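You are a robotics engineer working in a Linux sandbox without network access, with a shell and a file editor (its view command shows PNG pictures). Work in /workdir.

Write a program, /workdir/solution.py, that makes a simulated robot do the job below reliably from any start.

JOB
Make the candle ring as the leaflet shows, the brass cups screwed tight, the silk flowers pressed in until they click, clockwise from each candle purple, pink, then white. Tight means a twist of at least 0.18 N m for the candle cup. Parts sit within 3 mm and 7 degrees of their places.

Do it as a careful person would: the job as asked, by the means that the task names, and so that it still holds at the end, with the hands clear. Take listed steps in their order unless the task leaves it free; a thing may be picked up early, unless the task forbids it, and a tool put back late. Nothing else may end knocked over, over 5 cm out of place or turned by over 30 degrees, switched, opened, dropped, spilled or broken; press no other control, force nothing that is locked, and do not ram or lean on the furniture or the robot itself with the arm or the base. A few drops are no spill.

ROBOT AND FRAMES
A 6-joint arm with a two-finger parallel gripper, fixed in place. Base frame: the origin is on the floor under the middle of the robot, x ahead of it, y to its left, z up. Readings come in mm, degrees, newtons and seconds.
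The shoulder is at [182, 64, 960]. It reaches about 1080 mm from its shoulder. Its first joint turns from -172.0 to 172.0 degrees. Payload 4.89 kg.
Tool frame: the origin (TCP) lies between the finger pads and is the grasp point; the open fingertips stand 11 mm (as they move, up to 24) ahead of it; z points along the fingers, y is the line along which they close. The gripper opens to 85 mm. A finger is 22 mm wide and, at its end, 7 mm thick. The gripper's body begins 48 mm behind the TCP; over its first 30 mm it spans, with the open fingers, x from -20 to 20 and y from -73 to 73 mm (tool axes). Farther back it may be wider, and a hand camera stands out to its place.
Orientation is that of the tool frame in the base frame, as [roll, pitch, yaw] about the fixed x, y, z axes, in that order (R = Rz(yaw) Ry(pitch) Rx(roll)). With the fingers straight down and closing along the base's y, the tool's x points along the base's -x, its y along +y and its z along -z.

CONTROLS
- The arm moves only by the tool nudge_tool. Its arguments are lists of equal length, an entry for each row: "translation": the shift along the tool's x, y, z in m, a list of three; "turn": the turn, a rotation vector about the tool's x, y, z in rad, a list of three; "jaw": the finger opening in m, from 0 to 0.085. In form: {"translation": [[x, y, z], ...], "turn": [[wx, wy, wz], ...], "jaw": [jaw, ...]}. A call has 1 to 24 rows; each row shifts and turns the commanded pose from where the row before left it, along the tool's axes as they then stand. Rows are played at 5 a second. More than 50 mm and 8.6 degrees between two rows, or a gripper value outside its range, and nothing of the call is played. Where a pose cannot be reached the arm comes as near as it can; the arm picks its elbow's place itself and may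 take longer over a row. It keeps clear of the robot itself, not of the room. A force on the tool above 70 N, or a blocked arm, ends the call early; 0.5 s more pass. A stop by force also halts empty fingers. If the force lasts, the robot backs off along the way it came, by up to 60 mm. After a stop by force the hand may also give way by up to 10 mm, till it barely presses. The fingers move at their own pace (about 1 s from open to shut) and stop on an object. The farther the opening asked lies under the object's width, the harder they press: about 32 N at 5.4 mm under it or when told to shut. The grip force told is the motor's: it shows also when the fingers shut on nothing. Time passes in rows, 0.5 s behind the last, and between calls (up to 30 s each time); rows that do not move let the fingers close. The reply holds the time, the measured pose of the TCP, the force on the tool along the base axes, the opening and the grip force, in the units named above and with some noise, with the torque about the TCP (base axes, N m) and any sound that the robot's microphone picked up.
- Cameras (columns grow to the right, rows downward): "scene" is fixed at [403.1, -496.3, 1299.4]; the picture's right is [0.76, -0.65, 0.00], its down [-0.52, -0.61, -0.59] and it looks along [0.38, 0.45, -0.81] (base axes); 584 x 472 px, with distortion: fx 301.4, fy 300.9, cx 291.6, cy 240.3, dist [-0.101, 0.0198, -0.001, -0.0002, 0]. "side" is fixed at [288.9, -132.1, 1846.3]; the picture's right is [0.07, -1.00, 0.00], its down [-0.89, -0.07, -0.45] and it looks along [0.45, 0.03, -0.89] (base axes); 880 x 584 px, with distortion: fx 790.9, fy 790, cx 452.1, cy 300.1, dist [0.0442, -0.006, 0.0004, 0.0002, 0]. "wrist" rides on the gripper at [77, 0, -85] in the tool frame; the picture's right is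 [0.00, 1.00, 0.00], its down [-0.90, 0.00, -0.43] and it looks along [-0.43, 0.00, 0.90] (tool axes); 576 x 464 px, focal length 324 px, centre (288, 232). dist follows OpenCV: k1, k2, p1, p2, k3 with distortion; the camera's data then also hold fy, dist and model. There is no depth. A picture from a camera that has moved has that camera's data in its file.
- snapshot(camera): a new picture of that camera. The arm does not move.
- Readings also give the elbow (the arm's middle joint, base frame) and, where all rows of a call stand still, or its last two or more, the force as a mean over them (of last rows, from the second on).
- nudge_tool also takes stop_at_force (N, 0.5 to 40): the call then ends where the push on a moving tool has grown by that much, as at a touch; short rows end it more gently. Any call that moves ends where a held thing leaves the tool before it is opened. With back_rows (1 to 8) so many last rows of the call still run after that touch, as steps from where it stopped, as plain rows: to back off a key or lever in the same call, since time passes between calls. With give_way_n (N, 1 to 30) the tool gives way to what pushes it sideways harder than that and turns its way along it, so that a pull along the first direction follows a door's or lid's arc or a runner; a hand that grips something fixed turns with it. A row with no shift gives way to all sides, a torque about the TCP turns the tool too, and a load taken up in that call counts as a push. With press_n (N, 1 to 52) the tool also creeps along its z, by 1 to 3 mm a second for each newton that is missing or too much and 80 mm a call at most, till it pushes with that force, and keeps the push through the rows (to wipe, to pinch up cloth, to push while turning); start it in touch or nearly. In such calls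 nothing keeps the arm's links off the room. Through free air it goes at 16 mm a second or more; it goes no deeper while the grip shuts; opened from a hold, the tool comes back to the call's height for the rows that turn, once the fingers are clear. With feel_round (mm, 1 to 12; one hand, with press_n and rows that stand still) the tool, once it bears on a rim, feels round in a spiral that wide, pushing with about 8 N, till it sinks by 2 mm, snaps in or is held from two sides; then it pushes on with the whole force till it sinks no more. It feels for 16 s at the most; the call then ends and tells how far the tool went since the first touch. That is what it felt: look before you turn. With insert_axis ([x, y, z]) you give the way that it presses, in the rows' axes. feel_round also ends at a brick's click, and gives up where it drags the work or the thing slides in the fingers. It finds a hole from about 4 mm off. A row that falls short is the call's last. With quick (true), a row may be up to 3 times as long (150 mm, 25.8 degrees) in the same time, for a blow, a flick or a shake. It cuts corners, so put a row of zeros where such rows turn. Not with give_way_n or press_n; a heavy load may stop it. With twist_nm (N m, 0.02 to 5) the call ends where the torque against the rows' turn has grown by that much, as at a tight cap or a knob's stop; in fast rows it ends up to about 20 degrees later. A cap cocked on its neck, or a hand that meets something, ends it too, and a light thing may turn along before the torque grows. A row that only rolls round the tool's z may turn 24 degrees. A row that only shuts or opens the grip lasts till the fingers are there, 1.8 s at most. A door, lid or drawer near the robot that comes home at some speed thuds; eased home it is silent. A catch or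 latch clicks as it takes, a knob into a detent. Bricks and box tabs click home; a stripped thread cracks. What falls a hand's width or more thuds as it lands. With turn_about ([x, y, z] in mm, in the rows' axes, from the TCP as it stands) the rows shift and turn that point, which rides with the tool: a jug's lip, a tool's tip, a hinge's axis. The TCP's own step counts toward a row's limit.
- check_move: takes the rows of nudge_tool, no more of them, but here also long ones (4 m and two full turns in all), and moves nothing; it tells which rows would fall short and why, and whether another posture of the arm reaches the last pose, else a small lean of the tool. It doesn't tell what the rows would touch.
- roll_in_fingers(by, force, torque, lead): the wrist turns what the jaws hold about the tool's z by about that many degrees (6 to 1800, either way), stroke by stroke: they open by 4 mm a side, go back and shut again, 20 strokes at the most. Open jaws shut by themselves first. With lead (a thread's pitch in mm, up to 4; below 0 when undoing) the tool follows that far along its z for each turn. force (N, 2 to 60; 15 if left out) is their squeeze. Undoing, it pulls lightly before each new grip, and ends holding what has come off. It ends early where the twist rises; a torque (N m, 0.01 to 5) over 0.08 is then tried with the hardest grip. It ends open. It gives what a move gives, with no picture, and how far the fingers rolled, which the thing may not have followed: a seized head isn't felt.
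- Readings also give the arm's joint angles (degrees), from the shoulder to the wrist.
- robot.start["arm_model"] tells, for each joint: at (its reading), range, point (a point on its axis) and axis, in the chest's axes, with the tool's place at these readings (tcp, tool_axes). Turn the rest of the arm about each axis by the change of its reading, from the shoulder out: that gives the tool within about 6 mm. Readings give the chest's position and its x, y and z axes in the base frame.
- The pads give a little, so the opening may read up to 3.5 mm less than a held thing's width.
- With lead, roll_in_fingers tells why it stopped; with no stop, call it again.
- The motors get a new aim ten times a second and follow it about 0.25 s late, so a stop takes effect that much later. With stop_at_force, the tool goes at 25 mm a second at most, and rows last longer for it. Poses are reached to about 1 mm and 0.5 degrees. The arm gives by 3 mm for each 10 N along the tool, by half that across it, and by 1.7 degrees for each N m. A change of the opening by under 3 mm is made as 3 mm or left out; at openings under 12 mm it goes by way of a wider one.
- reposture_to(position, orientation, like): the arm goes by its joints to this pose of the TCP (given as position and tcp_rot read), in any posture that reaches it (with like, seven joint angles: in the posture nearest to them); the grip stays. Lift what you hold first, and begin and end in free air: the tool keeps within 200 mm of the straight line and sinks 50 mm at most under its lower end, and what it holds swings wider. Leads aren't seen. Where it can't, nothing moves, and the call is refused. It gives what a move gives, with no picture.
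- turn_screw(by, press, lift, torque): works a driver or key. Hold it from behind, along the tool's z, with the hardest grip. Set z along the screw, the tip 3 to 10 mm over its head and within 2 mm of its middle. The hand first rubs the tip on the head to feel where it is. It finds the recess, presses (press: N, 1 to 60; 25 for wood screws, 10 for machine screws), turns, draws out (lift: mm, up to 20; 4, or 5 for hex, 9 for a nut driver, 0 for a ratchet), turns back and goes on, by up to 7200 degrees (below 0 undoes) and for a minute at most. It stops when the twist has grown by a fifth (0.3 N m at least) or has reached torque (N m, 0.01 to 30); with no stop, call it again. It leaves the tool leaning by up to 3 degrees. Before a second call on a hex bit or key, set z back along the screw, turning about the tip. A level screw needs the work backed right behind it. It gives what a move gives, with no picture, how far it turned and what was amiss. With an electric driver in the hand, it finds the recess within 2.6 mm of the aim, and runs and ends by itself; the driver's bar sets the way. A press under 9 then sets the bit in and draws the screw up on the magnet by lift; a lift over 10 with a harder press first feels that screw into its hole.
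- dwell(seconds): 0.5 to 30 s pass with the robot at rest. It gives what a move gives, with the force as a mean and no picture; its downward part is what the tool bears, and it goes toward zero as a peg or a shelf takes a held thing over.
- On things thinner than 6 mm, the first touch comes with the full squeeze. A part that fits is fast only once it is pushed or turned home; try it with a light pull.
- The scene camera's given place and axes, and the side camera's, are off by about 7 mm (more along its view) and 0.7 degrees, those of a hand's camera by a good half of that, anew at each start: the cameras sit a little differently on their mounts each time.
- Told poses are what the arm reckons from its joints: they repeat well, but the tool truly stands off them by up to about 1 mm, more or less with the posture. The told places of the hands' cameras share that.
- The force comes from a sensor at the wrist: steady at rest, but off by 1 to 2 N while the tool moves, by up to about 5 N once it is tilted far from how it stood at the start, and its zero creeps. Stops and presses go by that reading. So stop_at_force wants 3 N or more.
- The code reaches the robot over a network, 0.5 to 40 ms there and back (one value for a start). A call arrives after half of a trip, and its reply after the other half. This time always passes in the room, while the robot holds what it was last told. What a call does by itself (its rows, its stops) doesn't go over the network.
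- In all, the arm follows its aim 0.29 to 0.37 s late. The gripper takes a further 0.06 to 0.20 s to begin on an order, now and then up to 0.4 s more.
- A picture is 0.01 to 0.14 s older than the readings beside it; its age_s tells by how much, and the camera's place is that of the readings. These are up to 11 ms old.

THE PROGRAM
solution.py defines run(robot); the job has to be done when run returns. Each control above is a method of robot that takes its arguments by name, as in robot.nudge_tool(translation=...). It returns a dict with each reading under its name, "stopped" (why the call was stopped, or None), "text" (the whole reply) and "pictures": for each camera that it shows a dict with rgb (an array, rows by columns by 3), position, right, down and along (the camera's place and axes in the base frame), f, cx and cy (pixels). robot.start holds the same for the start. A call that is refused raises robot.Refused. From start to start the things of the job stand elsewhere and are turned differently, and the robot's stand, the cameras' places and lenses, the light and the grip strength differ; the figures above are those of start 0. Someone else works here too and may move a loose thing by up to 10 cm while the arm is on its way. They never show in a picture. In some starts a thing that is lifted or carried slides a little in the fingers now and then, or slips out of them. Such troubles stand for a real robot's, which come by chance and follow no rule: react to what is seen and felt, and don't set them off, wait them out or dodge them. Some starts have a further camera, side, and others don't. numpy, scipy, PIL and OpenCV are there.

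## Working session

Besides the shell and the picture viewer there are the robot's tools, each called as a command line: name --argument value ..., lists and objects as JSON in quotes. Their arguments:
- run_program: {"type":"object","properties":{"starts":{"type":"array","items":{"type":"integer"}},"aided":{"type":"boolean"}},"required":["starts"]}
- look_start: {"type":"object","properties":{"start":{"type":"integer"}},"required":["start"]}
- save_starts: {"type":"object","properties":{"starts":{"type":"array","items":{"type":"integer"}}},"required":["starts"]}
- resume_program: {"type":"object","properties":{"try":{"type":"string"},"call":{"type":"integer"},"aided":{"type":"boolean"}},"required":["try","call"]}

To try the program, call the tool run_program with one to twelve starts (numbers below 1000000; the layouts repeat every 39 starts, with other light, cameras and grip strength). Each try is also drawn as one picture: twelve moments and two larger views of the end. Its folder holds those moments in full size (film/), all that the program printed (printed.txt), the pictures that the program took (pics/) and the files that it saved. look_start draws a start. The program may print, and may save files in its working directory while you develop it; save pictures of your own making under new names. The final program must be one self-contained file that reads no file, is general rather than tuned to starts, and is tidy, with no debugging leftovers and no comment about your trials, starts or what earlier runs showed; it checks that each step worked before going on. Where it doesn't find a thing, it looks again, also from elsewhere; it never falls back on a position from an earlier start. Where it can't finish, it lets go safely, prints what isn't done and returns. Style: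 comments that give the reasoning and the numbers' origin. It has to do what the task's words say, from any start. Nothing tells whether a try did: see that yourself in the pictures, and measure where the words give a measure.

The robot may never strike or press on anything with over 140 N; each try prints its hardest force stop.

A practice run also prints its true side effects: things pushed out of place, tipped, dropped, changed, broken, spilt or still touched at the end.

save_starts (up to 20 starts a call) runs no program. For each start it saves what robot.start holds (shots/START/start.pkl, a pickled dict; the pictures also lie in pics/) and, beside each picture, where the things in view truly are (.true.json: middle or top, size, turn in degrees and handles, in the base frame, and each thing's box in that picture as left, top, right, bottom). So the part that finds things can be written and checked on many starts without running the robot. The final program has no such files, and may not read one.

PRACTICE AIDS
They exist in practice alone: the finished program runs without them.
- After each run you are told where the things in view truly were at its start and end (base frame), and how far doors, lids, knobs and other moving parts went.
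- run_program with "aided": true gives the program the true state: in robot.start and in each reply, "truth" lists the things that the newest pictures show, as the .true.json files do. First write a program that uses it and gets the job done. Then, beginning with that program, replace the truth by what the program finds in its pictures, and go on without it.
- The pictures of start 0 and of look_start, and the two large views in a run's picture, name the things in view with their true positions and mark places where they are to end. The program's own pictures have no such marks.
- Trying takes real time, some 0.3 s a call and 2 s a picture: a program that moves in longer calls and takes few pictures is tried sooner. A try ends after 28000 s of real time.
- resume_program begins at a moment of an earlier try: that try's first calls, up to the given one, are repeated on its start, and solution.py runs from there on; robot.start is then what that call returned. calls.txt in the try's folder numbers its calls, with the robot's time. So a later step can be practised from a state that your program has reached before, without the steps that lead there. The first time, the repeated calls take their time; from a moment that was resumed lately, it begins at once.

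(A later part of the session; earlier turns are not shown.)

```bash
cd /workdir && wc -l src/*.py && cat build.sh
```

```text
   226 src/a_core.py
   171 src/b_arm.py
   333 src/c_plan.py
   337 src/d_see.py
    28 src/dev.py
    70 src/dev2.py
    74 src/dev3.py
    16 src/e1.py
    33 src/e2.py
    33 src/e3.py
    34 src/e4.py
    37 src/e5.py
    27 src/e6.py
    41 src/e7.py
    25 src/e8.py
   425 src/e_find.py
   480 src/f_job.py
    76 src/lib0.py
    35 src/x1.py
    45 src/x2.py
    17 src/x3.py
  2563 total
#!/bin/bash
# ./build.sh [extra files...]  -> solution.py
cd /workdir; cat src/a_core.py src/b_arm.py src/c_plan.py src/d_see.py src/e_find.py src/f_job.py "$@" > solution.py; python -c "import ast;ast.parse(open('solution.py').read())"
```

```bash
cd /workdir && cat src/a_core.py src/b_arm.py
```

```text
"""Builds the candle ring: collars, cups, pink, purple and white flowers, candles.

Everything is found with the wrist camera, which is first calibrated on the ring.
Lengths are in mm, angles in degrees, forces in N, all in the robot's base frame.
The parts' sizes were measured from pictures and with the gripper.
"""
from collections import namedtuple
from functools import cached_property
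from itertools import combinations

import cv2
import numpy as np
from scipy.optimize import least_squares
from scipy.spatial.transform import Rotation

UP = np.array([0.0, 0.0, 1.0])
FINGERS_DOWN = np.diag([-1.0, 1.0, -1.0])
OPEN = 85.0

# The ring has twelve places, 30 degrees apart; every fourth one is a stud.
# Heights count from the bench top.
RING_RADIUS = 115.0
RING_HALF_WIDTH = 42.0
MOSS_TOP = 22.0
SOCKET_TOP = 38.0
STUD_TOP = 42.0
BOARD_TOP = 20.0
STAND_TOP = 32.0
PEG_LENGTH = 14.0


class Trouble(Exception):
    """A step did not work; the caller looks again and tries anew."""


# ---------------------------------------------------------------- geometry

def norm(v):
    return np.linalg.norm(v, axis=-1)


def unit(v):
    v = np.asarray(v, float)
    return v / np.maximum(norm(v), 1e-9)[..., None]


def turn(axis, degrees):
    """Rotation matrix (or matrices) about an axis."""
    return Rotation.from_rotvec(unit(axis) * np.radians(degrees)[..., None]).as_matrix()


def heading(degrees):
    a = np.radians(degrees)
    return np.stack([np.cos(a), np.sin(a), np.zeros_like(a)], -1)


def bearing(v):
    v = np.asarray(v)
    return np.degrees(np.arctan2(v[..., 1], v[..., 0]))


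def angle_between(a, b):
    return np.degrees(np.arccos(np.clip(np.sum(unit(a) * unit(b), -1), -1, 1)))


def wrap(degrees, period=360.0):
    return (degrees + period / 2) % period - period / 2


def tool_axes(yaw, lean=0.0):
    """Fingers closing level and leaning towards the heading `yaw`.

    A positive lean puts the camera on the low side, a negative one on the high side.
    """
    yaw, lean = np.broadcast_arrays(np.asarray(yaw, float), np.asarray(lean, float))
    return turn(UP, yaw) @ turn([0, 1, 0], -lean) @ FINGERS_DOWN


def square_to(axis):
    """Two unit vectors square to an axis and to each other."""
    first = unit(np.cross(axis, UP if abs(axis[2]) < 0.9 else [1.0, 0, 0]))
    return first, np.cross(axis, first)


def tip_reach(opening):
    """How far the fingertips stand ahead of the TCP: 11 mm open, 24.3 shut (57 mm links)."""
    return 11.0 + 0.957 * (np.sqrt(57.15 ** 2 - (opening / 2 - 4.9) ** 2) - 43.04)


# -------------------------------------------------------------- kinematics

class Kinematics:
    """Closed-form model of the six-joint arm, elbow up, for many poses at once."""

    def __init__(self, start):
        model = start["arm_model"]
        point, axis = np.array(model["point"]), np.array(model["axis"])
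        self.base = np.array(start["chest position"]) + [point[0, 0], point[0, 1], point[1, 2]]
        self.upper = norm(np.cross(point[3] - point[1], axis[1]))
        self.fore = norm(np.cross(point[4] - point[3], axis[1]))
        self.side = (point[6] - point[0]) @ axis[1]
        self.link = norm(np.cross(point[6] - point[5], axis[6]))
        self.hand = (np.array(model["tcp"]) - point[5]) @ axis[6]
        # Stay off the joints' ends, the stretched elbow, the wrist's singular poses,
        # and the folds at which the robot takes the hand to meet the arm.
        limits = np.array(model["range"])[[0, 1, 3, 4, 5, 6]] + [5.0, -5.0]
        limits[2] = 10.0, 150.0
        limits[3] = 15.0, 255.0
        limits[4] = 22.0, 145.0
        self.low, self.high = limits.T

    def joints(self, p, axes):
        """Joint angles for tool poses, and whether the arm can take them."""
        z = axes[..., 2]
        wrist = p - self.hand * z - self.base
        swing = bearing(wrist) - np.degrees(
            np.arcsin(self.side / np.maximum(norm(wrist[..., :2]), self.side)))
        out, across = heading(swing), heading(swing + 90)
        link = unit(np.cross(z, across))
        end = wrist - self.link * link
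        r, h = np.sum(end * out, -1), end[..., 2]
        cosine = (r * r + h * h - self.upper ** 2 - self.fore ** 2) / (2 * self.upper * self.fore)
        elbow = np.arccos(np.clip(cosine, -1, 1))
        shoulder = np.arctan2(r, h) - np.arctan2(self.fore * np.sin(elbow),
                                                 self.upper + self.fore * np.cos(elbow))
        pitch = shoulder + elbow + np.pi / 2 - np.arctan2(np.sum(link * out, -1), link[..., 2])
        roll = np.arctan2(np.sum(np.cross(link, -axes[..., 0]) * z, -1),
                          np.sum(link * -axes[..., 0], -1))
        q = np.stack([swing, np.degrees(shoulder), np.degrees(elbow), np.degrees(pitch),
                      angle_between(z, across), np.degrees(roll)], -1)
        return q, np.all((q >= self.low) & (q <= self.high), -1)

    def chain(self, q):
        """TCP, tool axes and the links' corner points for joint angles."""
        out, across = heading(q[..., 0]), heading(q[..., 0] + 90)

        def in_plane(degrees):
            a = np.radians(degrees)[..., None]
            return np.sin(a) * out + np.cos(a) * UP

        elbow = self.base + self.upper * in_plane(q[..., 1])
        end = elbow + self.fore * in_plane(q[..., 1] + q[..., 2])
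        link = in_plane(q[..., 1] + q[..., 2] - q[..., 3] + 90)
        corner = end + self.side * across
        wrist = corner + self.link * link
        bend, roll = np.radians(q[..., 4:5]), np.radians(q[..., 5:6])
        z = np.cos(bend) * across + np.sin(bend) * np.cross(across, link)
        x = -(np.cos(roll) * link + np.sin(roll) * np.cross(z, link))
        axes = np.stack([x, np.cross(z, x), z], -1)
        return wrist + self.hand * z, axes, (elbow, end, corner, wrist)

    def link_balls(self, q):
        """Centres and radii of balls that cover the forearm and the wrist housings."""
        elbow, end, corner, wrist = self.chain(q)[2]
        centres = [elbow + (end - elbow) * t for t in (0.3, 0.5, 0.65, 0.8, 0.9)]
        centres += [end + (corner - end) * t for t in (-0.2, 0.1, 0.4, 0.7, 1.0)]
        centres += [corner + (wrist - corner) * t for t in (-0.25, 0.35, 0.7, 1.0)]
        return np.stack(centres, -2), np.full(len(centres), 50.0)


def hand_balls(opening):
    """Balls (x, y, z, radius in the tool frame) that cover gripper, camera and flange."""
    half, tip = opening / 2, tip_reach(opening)
    finger = [(8, half + 3.5, tip - 3, 3.6), (3, half + 3.5, tip - 3, 3.6),
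              (7, half + 5, tip - 11, 5), (5, half + 7, tip - 21, 7.5),
              (4, half + 9, tip - 33, 10), (5, half + 12, tip - 47, 13),
              (3, half + 14, tip - 60, 17), (0, 42 + half / 4, -62, 21),
              (0, 42, -80, 22), (0, 18, -70, 22)]
    balls = [(sx * x, sy * y, z, r) for x, y, z, r in finger
             for sy in (1, -1) for sx in ((1, -1) if x else (1,))]
    balls += [(0, 0, z, 42) for z in (-112, -140, -170, -200, -235, -265)]
    balls += [(82, y, -98, 22) for y in (-6, 6)] + [(55, 0, -108, 20)]
    balls += [(-52, 0, z, 22) for z in (-92, -118)]
    return np.array(balls, float)


# ---------------------------------------------------------------- obstacles

class Obstacles:
    """What the arm has to keep clear of: the bench and simple shapes standing on it."""

    def __init__(self, bench):
        self.bench = bench
        self.front = 0.0    # the least x known to lie over the bench
        self.posts = []     # x, y, radius, top, radius of the circle it is swept round
        self.blocks = []    # centre, yaw, half sizes, top
        self.solids = []    # convex solids, as rows of outward normal and offset

    def gaps(self, centres, radii):
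        """Distance of each ball from the nearest shape; the bench itself is left out."""
        gap = np.full(centres.shape[:-1], 500.0)
        x, y, z = np.moveaxis(centres, -1, 0)
        for px, py, radius, top, sweep in self.posts:
            out = np.abs(np.hypot(x - px, y - py) - sweep) - radius
            gap = np.minimum(gap, self._corner(out, z - top))
        for centre, yaw, half, top in self.blocks:
            local = np.abs((centres - centre) @ turn(UP, yaw))[..., :2] - half
            out = self._corner(local[..., 0], local[..., 1])
            gap = np.minimum(gap, self._corner(out, z - top))
        for faces in self.solids:
            gap = np.minimum(gap, np.max(centres @ faces[:, :3].T - faces[:, 3], -1))
        return gap - radii

    @staticmethod
    def _corner(a, b):
        return np.hypot(np.maximum(a, 0), np.maximum(b, 0)) + np.minimum(np.maximum(a, b), 0)

    def room(self, kinematics, q, opening, load=None):
        """Least clearance of arm, hand and load for joint angles.

        The fingertips are placed to a millimetre and have to work close to things,
        so their clearance counts threefold, and over the bare bench tenfold.
        """
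        p, axes, _ = kinematics.chain(q)
        balls = hand_balls(opening)
        weight = np.where(balls[:, 3] <= 10, 3.0, np.where(balls[:, 3] <= 17, 2.0, 1.0))
        if load is not None:
            balls, weight = np.vstack([balls, load]), np.r_[weight, np.ones(len(load))]
        centres = p[..., None, :] + balls[:, :3] @ np.swapaxes(axes, -1, -2)
        links, radii = kinematics.link_balls(q)
        centres, radii = np.concatenate([centres, links], -2), np.r_[balls[:, 3], radii]
        weight = np.r_[weight, np.ones(links.shape[-2])]
        over_bench = (centres[..., 2] - radii - self.bench) * np.where(weight == 3, 10.0, weight)
        column = norm(centres[..., :2] - kinematics.base[:2]) - radii - 110.0
        column[..., len(balls):len(balls) + 3] = 500.0
        return np.minimum(np.minimum(self.gaps(centres, radii) * weight, over_bench), column).min(-1)


# ------------------------------------------------------------------ motion

class Arm:
    """Moves the tool, turning poses in the base frame into the robot's rows."""

    ROW_SHIFT, ROW_TURN, ROWS = 42.0, 7.5, 24    # just inside the limits of a call

    def __init__(self, robot):
        self.robot = robot
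        self.kinematics = Kinematics(robot.start)
        self.jaw = OPEN
        self.load = None    # balls in the tool frame that cover the held part
        self.clicked = False
        self.tare = 0.0
        self.take(robot.start)

    def take(self, reply):
        self.reply = reply
        self.p = np.array(reply["position"], float)
        self.axes = Rotation.from_euler("xyz", reply["tcp_rot"], degrees=True).as_matrix()
        self.q = np.array(reply["joint angles"], float)[[0, 1, 3, 4, 5, 6]]
        self.width = reply["width"]
        self.force = np.array(reply.get("mean force", reply["ft_force"]), float)
        self.listen(reply)
        return reply

    def listen(self, reply):
        heard = "".join(line for line in reply["text"].splitlines() if line.startswith("heard"))
        self.clicked |= "snap" in heard or "click" in heard

    def zero(self):
        """Note the force reading in free air; it creeps, and depends on the tool's tilt."""
        self.tare = self.force[2]

    @property
    def push(self):
        """How hard the tool presses down."""
        return self.force[2] - self.tare

    def play(self, points, frames, **options):
        """One call through the given poses, reckoned from the measured pose."""
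        p, axes, shifts, turns = self.p, self.axes, [], []
        for point, frame in zip(points, frames):
            shifts.append((axes.T @ (point - p) / 1000).tolist())
            turns.append(Rotation.from_matrix(axes.T @ frame).as_rotvec().tolist())
            p, axes = point, frame
        return self.take(self.robot.nudge_tool(translation=shifts, turn=turns,
                                               jaw=[self.jaw / 1000] * len(shifts), **options))

    def stay(self, rows=1, **options):
        return self.play([self.p] * rows, [self.axes] * rows, **options)

    def grip(self, opening):
        self.jaw = float(np.clip(opening, 0, OPEN))
        self.stay(2)
        return self.width

    def shift(self, by, step=ROW_SHIFT, rest=0, **options):
        """A straight move by a vector. Being relative, it is safe to use under load."""
        rows = min(self.ROWS - rest, max(1, int(np.ceil(norm(by) / step))))
        points = [self.p + np.asarray(by) * min(k, rows) / rows for k in range(1, rows + rest + 1)]
        return self.play(points, [self.axes] * len(points), **options)

    def line(self, p, axes=None, step=ROW_SHIFT, **options):
        """A short straight move to a pose, with a last row at rest to let the arm settle."""
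        swing = Rotation.from_matrix(self.axes.T @ (self.axes if axes is None else axes)).as_rotvec()
        rows = max(norm(p - self.p) / step, np.degrees(norm(swing)) / self.ROW_TURN)
        rows = int(np.clip(np.ceil(rows), 1, self.ROWS - 1))
        part = np.minimum(np.arange(1, rows + 2) / rows, 1)[:, None]
        frames = self.axes @ Rotation.from_rotvec(part * swing).as_matrix()
        return self.play(self.p + part * (p - self.p), frames, **options)

    def settle(self, p, axes, within=0.45):
        """Trim the pose in free air; the joints stick by about half a millimetre."""
        for _ in range(4):
            askew = np.degrees(Rotation.from_matrix(self.axes.T @ axes).magnitude())
            if norm(self.p - p) < within and askew < 0.35:
                return
            self.line(p, axes)
        if norm(self.p - p) > 3:
            raise Trouble("the arm did not get to its pose")

    def touch(self, by, force=3.0, step=2.0):
        """Move slowly by a vector; true if the tool met something on the way."""
        return bool(self.shift(by, step, stop_at_force=force)["stopped"])

    def feel_for_hole(self, radius, force):
        """Let the robot feel round for a hole straight below, and press the part into it."""
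        self.stay(2, press_n=force, feel_round=radius, insert_axis=(-UP @ self.axes).tolist())

    def unload(self):
        """Rise till the tool barely presses; the arm gives by some 0.25 mm a newton."""
        for _ in range(3):
            if self.push > 3:
                self.shift(0.2 * self.push * UP, rest=1)

    def _raised(self, q, height):
        """Joint angles for the same tool axes at a height, drawn in if that is out of reach."""
        p, axes, _ = self.kinematics.chain(q)
        inward = unit((self.kinematics.base - p) * [1, 1, 0])
        options = p + max(height - p[2], 0) * UP + np.arange(0, 200, 15)[:, None] * inward
        angles, ok = self.kinematics.joints(options, np.tile(axes, (len(options), 1, 1)))
        return angles[np.argmax(ok)] if ok.any() else q

    @staticmethod
    def _trace(corners):
        """Joint angles at most 1.5 degrees apart along a path with the given corners."""
        legs = [np.linspace(a, b, 2 + int(np.abs(b - a).max() / 1.5))[1:]
                for a, b in zip(corners, corners[1:])]
        return np.vstack([corners[0]] + legs)

    def route(self, goal, obstacles):
        """The lowest path by the joints that keeps 30 mm of room, or as much as its ends have."""
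        ends = obstacles.room(self.kinematics, np.array([self.q, goal]), self.width, self.load)
        midway = self.kinematics.base + 480 * heading((self.q[0] + goal[0]) / 2 + 16) + 80 * UP
        if self.load is not None:    # what slips out must not fall to the floor
            midway[0] = max(midway[0], obstacles.front + 70)
        ready = self.kinematics.joints(midway, FINGERS_DOWN)[0]
        ready[5] = (self.q[5] + goal[5]) / 2
        paths = [[self.q, goal]]
        for via in ([], [ready]):
            paths += [[self.q, self._raised(self.q, obstacles.bench + h), *via,
                       self._raised(goal, obstacles.bench + h), goal]
                      for h in (130, 170, 220, 280, 350)]
        best, best_spare = None, -np.inf
        for corners in paths:
            trace = self._trace(corners)
            gone = np.r_[0, np.cumsum(norm(np.diff(self.kinematics.chain(trace)[0], axis=0))
                                      + 2 * norm(np.diff(trace[:, 3:], axis=0)))]
            wanted = np.minimum(30, np.minimum(ends[0] - 4 + gone / 6,
                                               ends[1] - 4 + (gone[-1] - gone) / 6))
            room = obstacles.room(self.kinematics, trace, self.width, self.load)
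            spare = (room - wanted).min()
            if spare >= 0:
                return trace
            if spare > best_spare and room.min() > min(3, ends.min() - 4):
                best, best_spare = trace, spare
        if best is None:
            raise Trouble("no free way for the arm")
        return best

    def travel(self, p, axes, obstacles, opening=OPEN):
        """Go to a pose round the obstacles, starting and ending gently.

        Empty fingers end at the given opening. They close before the move or open
        after it, so that the hand has one shape all the way.
        """
        goal, ok = self.kinematics.joints(np.asarray(p, float), axes)
        if not ok:
            raise Trouble("a pose is out of reach")
        if self.load is None and opening < self.jaw:
            self.grip(opening)
        trace = self.route(goal, obstacles)
        points, frames, _ = self.kinematics.chain(trace)
        swings = Rotation.from_matrix(np.swapaxes(frames[:-1], 1, 2) @ frames[1:]).magnitude()
        effort = np.maximum(norm(np.diff(points, axis=0)) / self.ROW_SHIFT,
                            np.degrees(swings) / self.ROW_TURN)
        effort = np.r_[0, np.cumsum(effort + 1e-6)]
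        rows = int(np.ceil(effort[-1])) + 1
        marks = np.minimum((np.arange(1, rows + 2) - 0.5) / (rows - 0.5 + 1e-6), 1) * effort[-1]
        path = np.stack([np.interp(marks, effort, joint) for joint in trace.T], -1)
        points, frames, _ = self.kinematics.chain(path)
        points[-1], frames[-1] = p, axes
        for part in np.array_split(np.arange(len(path)), int(np.ceil(len(path) / self.ROWS))):
            reply = self.play(points[part], frames[part])
            if reply["stopped"] or norm(self.p - points[part[-1]]) > 15:
                raise Trouble("a move was cut short: %s" % reply["stopped"])
        if self.load is None and opening > self.jaw:
            self.grip(opening)
```

```bash
cd /workdir && cat src/c_plan.py
```

```text
# ------------------------------------------------------------------- parts

# Every part is round about its axis, and made of convex pieces: each a material
# and a list of (height over the foot, radius).
STEM = [("stem", [(0, 1.5), (1.5, 3), (14, 3)]), ("stem", [(14, 6.2), (17, 6.2)])]
PIECES = {
    "collar": [("hub", [(0, 11), (12, 11)]), ("leaf", [(4, 34), (7, 34)])],
    "cup": [("brass", [(0, 10), (12, 10)]), ("brass", [(12, 12.5), (14, 14), (36, 14)])],
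    "candle": [("wax", [(0, 9.5), (4, 10.5), (108, 10.5), (120, 3)])],
    "pink": STEM + [("stem", [(17, 3), (28, 5)]),
                    ("pink", [(28, 8), (35, 20), (44, 25.5), (52, 21), (61, 10)])],
    "purple": STEM + [("stem", [(17, 5), (25, 8)]),
                      ("purple", [(25, 11), (29, 21), (33, 24), (38, 17), (42, 8)])],
    "white": STEM + [("stem", [(17, 6), (27, 6.8), (37, 6.8)]),
                     ("white", [(35, 8), (37, 23), (47, 24), (59, 18), (69, 4)])],
}
OUTLINES = {kind: np.array(sorted(point for _, piece in pieces for point in piece), float)
            for kind, pieces in PIECES.items()}
FLOWERS = ("pink", "purple", "white")
# Height of a flower head's widest ring, where the fingers take it.
HEAD = {"pink": 42.0, "purple": 29.0, "white": 43.0}
HEAD_WIDTH = 52.5
WICK = 7.0
# Where a part's foot first meets its place, and where it ends, over the bench.
MOUTH = {"collar": STUD_TOP, "cup": STUD_TOP, "candle": 70.0, **dict.fromkeys(FLOWERS, SOCKET_TOP)}
SEAT = {"collar": MOSS_TOP, "cup": 34.0, "candle": 48.0,
        **dict.fromkeys(FLOWERS, SOCKET_TOP - PEG_LENGTH)}
# How far a part reaches down into its wooden holder.
SUNK = {"candle": STAND_TOP - 8.0, **dict.fromkeys(FLOWERS, PEG_LENGTH)}
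# The tilts, other than upright, at which a part can come to rest; a flower lies on its peg
# and the rim of its head, or on its head.
REST_TILTS = {"cup": (90, 180), "candle": (90,), "pink": (60, 110), "purple": (54, 150),
              "white": (58, 140)}
# A collar that is let go on its edge at this tilt falls upright.
ON_EDGE = 72.0
# The heights and the radius of the patches of colour that give a loose part away.
PATCHES = {"collar": [((6,), 30), ((28,), 30)], "cup": [((15,), 15)], "candle": [((55, 80, 105), 12), ((10,), 12)],
           "pink": [((45,), 24)], "purple": [((32,), 22)], "white": [((55,), 22), ((25,), 22)]}

# The least share of a part that a picture has to match: about half of the usual.
SURE = {"collar": 0.38, "cup": 0.25, "candle": 0.25, "pink": 0.25, "purple": 0.25, "white": 0.25}


class Part:
    """A part's kind and pose: the middle of its foot, and the axis from there to its top."""

    def __init__(self, kind, foot, axis=UP):
        self.kind, self.foot, self.axis = kind, np.array(foot, float), unit(axis)
        self.outline = OUTLINES[kind]
        self.length = self.outline[:, 0].max()
        self.gap = None    # between two leaves of a collar that lies upside down

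    def at(self, height):
        return self.foot + np.multiply.outer(height, self.axis)

    def spots(self, points):
        """Where points are that are given in the part's own frame, z along its axis."""
        return self.foot + points @ np.array([*square_to(self.axis), self.axis])

    @property
    def middle(self):
        return self.at(HEAD.get(self.kind, self.length / 2))

    @property
    def colour(self):
        return PIECES[self.kind][-1][0]

    @property
    def tilt(self):
        return angle_between(self.axis, UP)

    def lowest(self):
        height, radius = self.outline.T
        return np.min(self.at(height)[:, 2] - radius * np.sin(np.radians(self.tilt)))

    def resting(self, spot, axis):
        """This part with the given axis, its middle over `spot`, just touching that level."""
        part = Part(self.kind, [0, 0, 0], axis)
        part.foot = np.asarray(spot) - np.r_[part.middle[:2], part.lowest()]
        return part

    def flipped(self):
        return Part(self.kind, self.at(self.length), -self.axis)

    def settled(self):
        """How this part, just set down, ends up: a collar on its edge falls flat."""
        if self.kind != "collar":
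            return self
        way = np.copysign(1, self.axis[2])
        fallen = self.middle - 34 * (way - self.axis[2]) * unit(self.axis * [1, 1, 0])
        return self.resting(np.r_[fallen[:2], self.lowest()], way * UP)

    def posts(self):
        """Upright cylinders that cover the part."""
        lean = np.sin(np.radians(self.tilt))
        height, radius = self.outline.T
        if lean < 0.2:
            widest = HEAD_WIDTH / 2 if self.kind in FLOWERS else radius.max()
            rim = self.at(height[radius > 0.85 * radius.max()])[:, 2].max() + 2
            core = min(widest, 11 if self.kind in ("collar", "candle") else 18)
            top = self.at(height)[:, 2].max() + WICK * (self.kind == "candle")
            return [(*self.middle[:2], widest, rim, 0), (*self.middle[:2], core, top, 0)]
        return [(*ball[:2], ball[3], ball[2] + ball[3], 0) for ball in self.balls()]

    def balls(self):
        """Balls along the axis that cover the part."""
        height, radius = self.outline.T
        steps = np.linspace(4, self.length - 8, max(2, int(self.length / 14)))
        sizes = [np.interp(np.linspace(s - 5, s + 5, 5), height, radius).max() for s in steps]
        return np.c_[self.at(steps), np.maximum(sizes, 5)]

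    def moved(self, shift, swing=(0.0, 0.0)):
        """This part shifted, and turned about its middle by two angles square to its axis."""
        axis = unit(self.axis + np.radians(swing) @ np.array(square_to(self.axis)))
        height = (self.middle - self.foot) @ self.axis
        return Part(self.kind, self.middle + shift - height * axis, axis)

    def seen_from(self, p, axes):
        """This part in the frame of a tool pose."""
        return Part(self.kind, (self.foot - p) @ axes, self.axis @ axes)

    def carried_to(self, p, axes):
        """Where this part, given in the tool frame, is at a tool pose."""
        return Part(self.kind, p + axes @ self.foot, axes @ self.axis)


def tilted(tilt, yaw):
    return np.sin(np.radians(tilt)) * heading(yaw) + np.cos(np.radians(tilt)) * UP


class Grasp:
    """A way to hold a part: the fingers close square to its axis, at a height over its foot.

    `slant` is the angle from the fingers' direction to the part's foot, positive towards
    the camera. The fingertips reach `depth` past the axis, which lies `aside` of their
    middle. An `endwise` grasp closes along the axis. `part` is the part in the tool frame.
    A grasp with the fingers' corners alone is less sure; its `risk` counts against its room.
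    """

    def __init__(self, kind, height, width, slant, depth, gap, aside=0.0, endwise=False):
        self.width, self.opening, self.risk = width, width + gap, abs(aside) / 2
        axis = heading(slant) if endwise else -tilted(slant, 0.0)
        self.part = Part(kind, [aside, 0, tip_reach(width) - depth] - height * axis, axis)


def both_ways(slants):
    return [sign * slant for slant in slants for sign in ((1, -1) if slant % 180 else (1,))]


def hub_grasp(slant):
    """A collar's hub stands 4 mm over the leaves; leaning fingers take it with their lowest corners."""
    aside = np.interp(abs(slant), (0, 14, 45), (0, 7, 10))
    height = 8.6 + (11 - aside) * np.sin(np.radians(abs(slant)))
    return Grasp("collar", height, 22, slant, 0, 12, aside=aside * np.sign(slant))


def final_grasps(kind):
    """Grasps that bring a part to its place, the best first."""
    if kind in FLOWERS:
        # At a slant, so that the camera sees the peg under the head.
        return [Grasp(kind, HEAD[kind], HEAD_WIDTH, slant, 11, 15) for slant in (30, 36, 42, 48, 54, 24)]
    if kind == "candle":
        return [Grasp(kind, 98, 21, slant, 8, 18) for slant in both_ways((0, 15, 30, 42, 54))]
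    if kind == "cup":
        # Straight, since the wrist has to screw it on.
        return [Grasp(kind, 26, 28, 0, 10, 14)]
    return [hub_grasp(slant) for slant in both_ways((0, 7, 14, 21, 28))]


def side_grasps(kind):
    """Grasps for moving or turning a part on the bench."""
    if kind == "cup":
        return ([Grasp(kind, 24, 28, slant, 5, 12) for slant in both_ways(range(0, 181, 6))]
                + [Grasp(kind, 18, 36, slant, 5, 14, endwise=True) for slant in (90, -90)])
    if kind == "collar":
        # Upside down, its hub is flush with the leaves: only the fingers' corners reach it,
        # through two gaps. Upright fingers nest between the leaves' tips, 65 mm apart.
        return ([hub_grasp(slant) for slant in both_ways(range(0, 46, 9))]
                + [Grasp(kind, 2.4, 22, 180 + slant, 0, 12, aside=9.5 * np.sign(slant))
                   for slant in both_ways((45, 54))]
                + [Grasp(kind, 8.4, 65, 180, 0, 20)])
    if kind == "candle":
        return [Grasp(kind, 70, 21, slant, 5, 14) for slant in both_ways(range(30, 131, 10))]
    grasps = [Grasp(kind, HEAD[kind], HEAD_WIDTH, slant, 8, 15) for slant in both_ways(range(0, 181, 10))]
    if kind == "white":
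        # Its long calyx is easier to get at than a head that rests on the bench.
        grasps += [Grasp(kind, 17, 12.5, slant, 5, 18) for slant in both_ways(range(90, 151, 6))]
    return grasps


def rest_axes(kind):
    """The ways in which a part can be set down on the bench."""
    standing = [] if kind in FLOWERS else [UP, -UP] if kind == "collar" else [UP]
    tilt = ON_EDGE if kind == "collar" else REST_TILTS[kind][0]
    return standing + [tilted(tilt, yaw) for yaw in range(0, 360, 30)]


# ---------------------------------------------------------------- planning

Stance = namedtuple("Stance", "room p axes")    # a tool pose and its clearance


class Planner:
    """Chooses grasps, places and viewpoints by reach and clearance."""

    SPINS = np.arange(0, 360, 7.5)
    BACK = 45.0      # the hand comes in from this far back along its fingers
    LIFT = 35.0      # and takes a part straight up by this much
    ENOUGH = 14.0    # more clearance than this earns little
    LEAST = 1.0

    def __init__(self, arm):
        self.arm, self.kinematics = arm, arm.kinematics

    def rate(self, p, axes, opening, obstacles):
        """Least clearance at poses, on the way in to them and on the way up; -inf out of reach."""
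        rating = np.full(len(p), -np.inf)
        z = axes[..., 2]
        stops = np.stack([p, p - z * self.BACK / 2, p - z * self.BACK, p + self.LIFT * UP], 1)
        q, ok = self.kinematics.joints(stops, np.repeat(axes[:, None], 4, 1))
        ok = ok.all(1) & (np.ptp(q[..., 5], axis=1) < 90) & (z[:, 2] < -0.4)
        if ok.any():
            rating[ok] = obstacles.room(self.kinematics, q[ok], opening).min(1)
        return rating

    def stance(self, held, part, opening, obstacles, like=None):
        """The best tool pose that has a held part (tool frame) at a part's pose.

        Only the turn about the part's axis is free; with `like` it is the one nearest
        to those tool axes. Where a part has gaps, the fingers close along them.
        """
        own, target = (np.column_stack([*square_to(x.axis), x.axis]) for x in (held, part))
        axes = turn(part.axis, self.SPINS) @ target @ own.T
        if like is not None:
            alike = np.einsum("nij,ij->n", axes, like).argmax()
            axes = turn(part.axis, np.arange(-4, 4.1, 0.25)) @ axes[alike]
            axes = axes[[np.einsum("nij,ij->n", axes, like).argmax()]]
        elif part.gap is not None:
            off = np.arctan2(np.cross(axes[0, :, 1], part.gap) @ part.axis, axes[0, :, 1] @ part.gap)
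            axes = turn(part.axis, np.degrees(off) + np.arange(0, 360, 60)) @ axes[0]
        p = part.foot - axes @ held.foot
        room = self.rate(p, axes, opening, obstacles)
        # Among roomy poses prefer level fingers, an upright hand and little wrist travel.
        roll = self.kinematics.joints(p, axes)[0][:, 5]
        merit = (np.minimum(room, self.ENOUGH) + 0.1 * np.minimum(room, 40)
                 - 8 * np.abs(axes[:, 2, 1]) - 2 * axes[:, 2, 2]
                 - 0.004 * np.abs(roll - self.arm.q[5]))
        k = np.argmax(merit)
        return Stance(room[k], p[k], axes[k])

    def direct(self, part, target, obstacles):
        """(clearance, grasp) of the best grasp that takes a part and brings it to its place."""
        best = (-np.inf, None)
        for grasp in final_grasps(part.kind):
            room = self.stance(grasp.part, part, grasp.opening, obstacles).room
            if room > best[0]:
                room = min(room, self.stance(grasp.part, target, grasp.opening, obstacles).room)
            # A grasp farther down the list has to be clearly roomier.
            if room > best[0] + 2 or room >= self.LEAST > best[0]:
                best = (room, grasp)
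            if best[0] >= self.ENOUGH / 2:
                break
        return best

    def regrasp(self, part, target, stations, obstacles):
        """(grasp, resting pose) from which a part can go to its place, or else gets nearer to that."""
        grasps = side_grasps(part.kind)
        rests = [part.resting(spot, axis) for spot in stations for axis in rest_axes(part.kind)]

        def room(grasp, pose):
            return self.stance(grasp.part, pose, grasp.opening, obstacles).room

        def usable(pairs):
            return sorted((pair for pair in pairs if pair[0] >= self.LEAST), key=lambda pair: -pair[0])

        def best_move(takes, goals):
            best, best_merit = None, -np.inf
            for onward, rest in goals:
                for take, grasp in takes:
                    if min(onward, self.ENOUGH) + 2 * min(take, self.ENOUGH) <= best_merit + 1:
                        break
                    put = self.stance(grasp.part, rest, grasp.opening, obstacles)
                    merit = (min(onward, self.ENOUGH) + 2 * min(take, put.room, self.ENOUGH)
                             - 20 * abs(put.axes[2, 1]) - grasp.risk)
                    if put.room >= self.LEAST and merit > best_merit:
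                        best, best_merit = (grasp, rest), merit
            return best

        takes = usable((room(grasp, part), grasp) for grasp in grasps)
        goals = usable((min(self.direct(rest.settled(), target, obstacles)[0], self.ENOUGH), rest)
                       for rest in rests)
        move = best_move(takes, goals)
        if move is None and goals:
            # Two moves: first to a pose from which one more leads to one of the best goals.
            seconds = usable((max(room(grasp, rest) for _, rest in goals[:6]), grasp) for grasp in grasps)
            move = best_move(takes, usable(
                (max([min(put, room(grasp, rest.settled())) for put, grasp in seconds], default=0), rest)
                for rest in rests))
        if move is None:
            raise Trouble("no room to take the %s" % part.kind)
        return move

    def viewpoint(self, target, eye, line, distance, obstacles, slope, yaws=None, unlike=()):
        """A tool pose whose camera, at `eye`, has a target along `line` (both in the tool frame).

        It looks down at about `slope` from the vertical, past the obstacles, and from
        another side than the directions in `unlike`.
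        """
        yaws = np.arange(0, 360, 15) if yaws is None else yaws
        yaw, lean, far = (grid.ravel() for grid in np.meshgrid(
            yaws, np.arange(-55, 46, 5), distance * np.array([1, 1.25, 1.6])))
        axes = tool_axes(yaw, lean)
        sight = axes @ line
        p = target - axes @ eye - far[:, None] * sight
        q, ok = self.kinematics.joints(p, axes)
        ok &= np.abs(angle_between(sight, -UP) - slope) < 26
        if not ok.any():
            raise Trouble("no viewpoint within reach")
        p, axes, sight, q, far = p[ok], axes[ok], sight[ok], q[ok], far[ok]
        load = self.arm.load
        room = obstacles.room(self.kinematics, q, OPEN if load is None else self.arm.width, load)
        beam = target - np.arange(25, 150, 12)[:, None] * sight[:, None]
        merit = (5 * np.minimum(room, 25) + 1.5 * np.minimum(obstacles.gaps(beam, 0).min(1), 25)
                 - np.abs(angle_between(sight, -UP) - slope) - 50 * far / distance
                 - 0.06 * np.abs(q - self.arm.q).max(1))
        for other in unlike:
            merit += 1.5 * np.minimum(angle_between(sight, other), 50)
        k = np.argmax(merit)
        if room[k] < 10:
            raise Trouble("no free viewpoint")
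        return p[k], axes[k]
```

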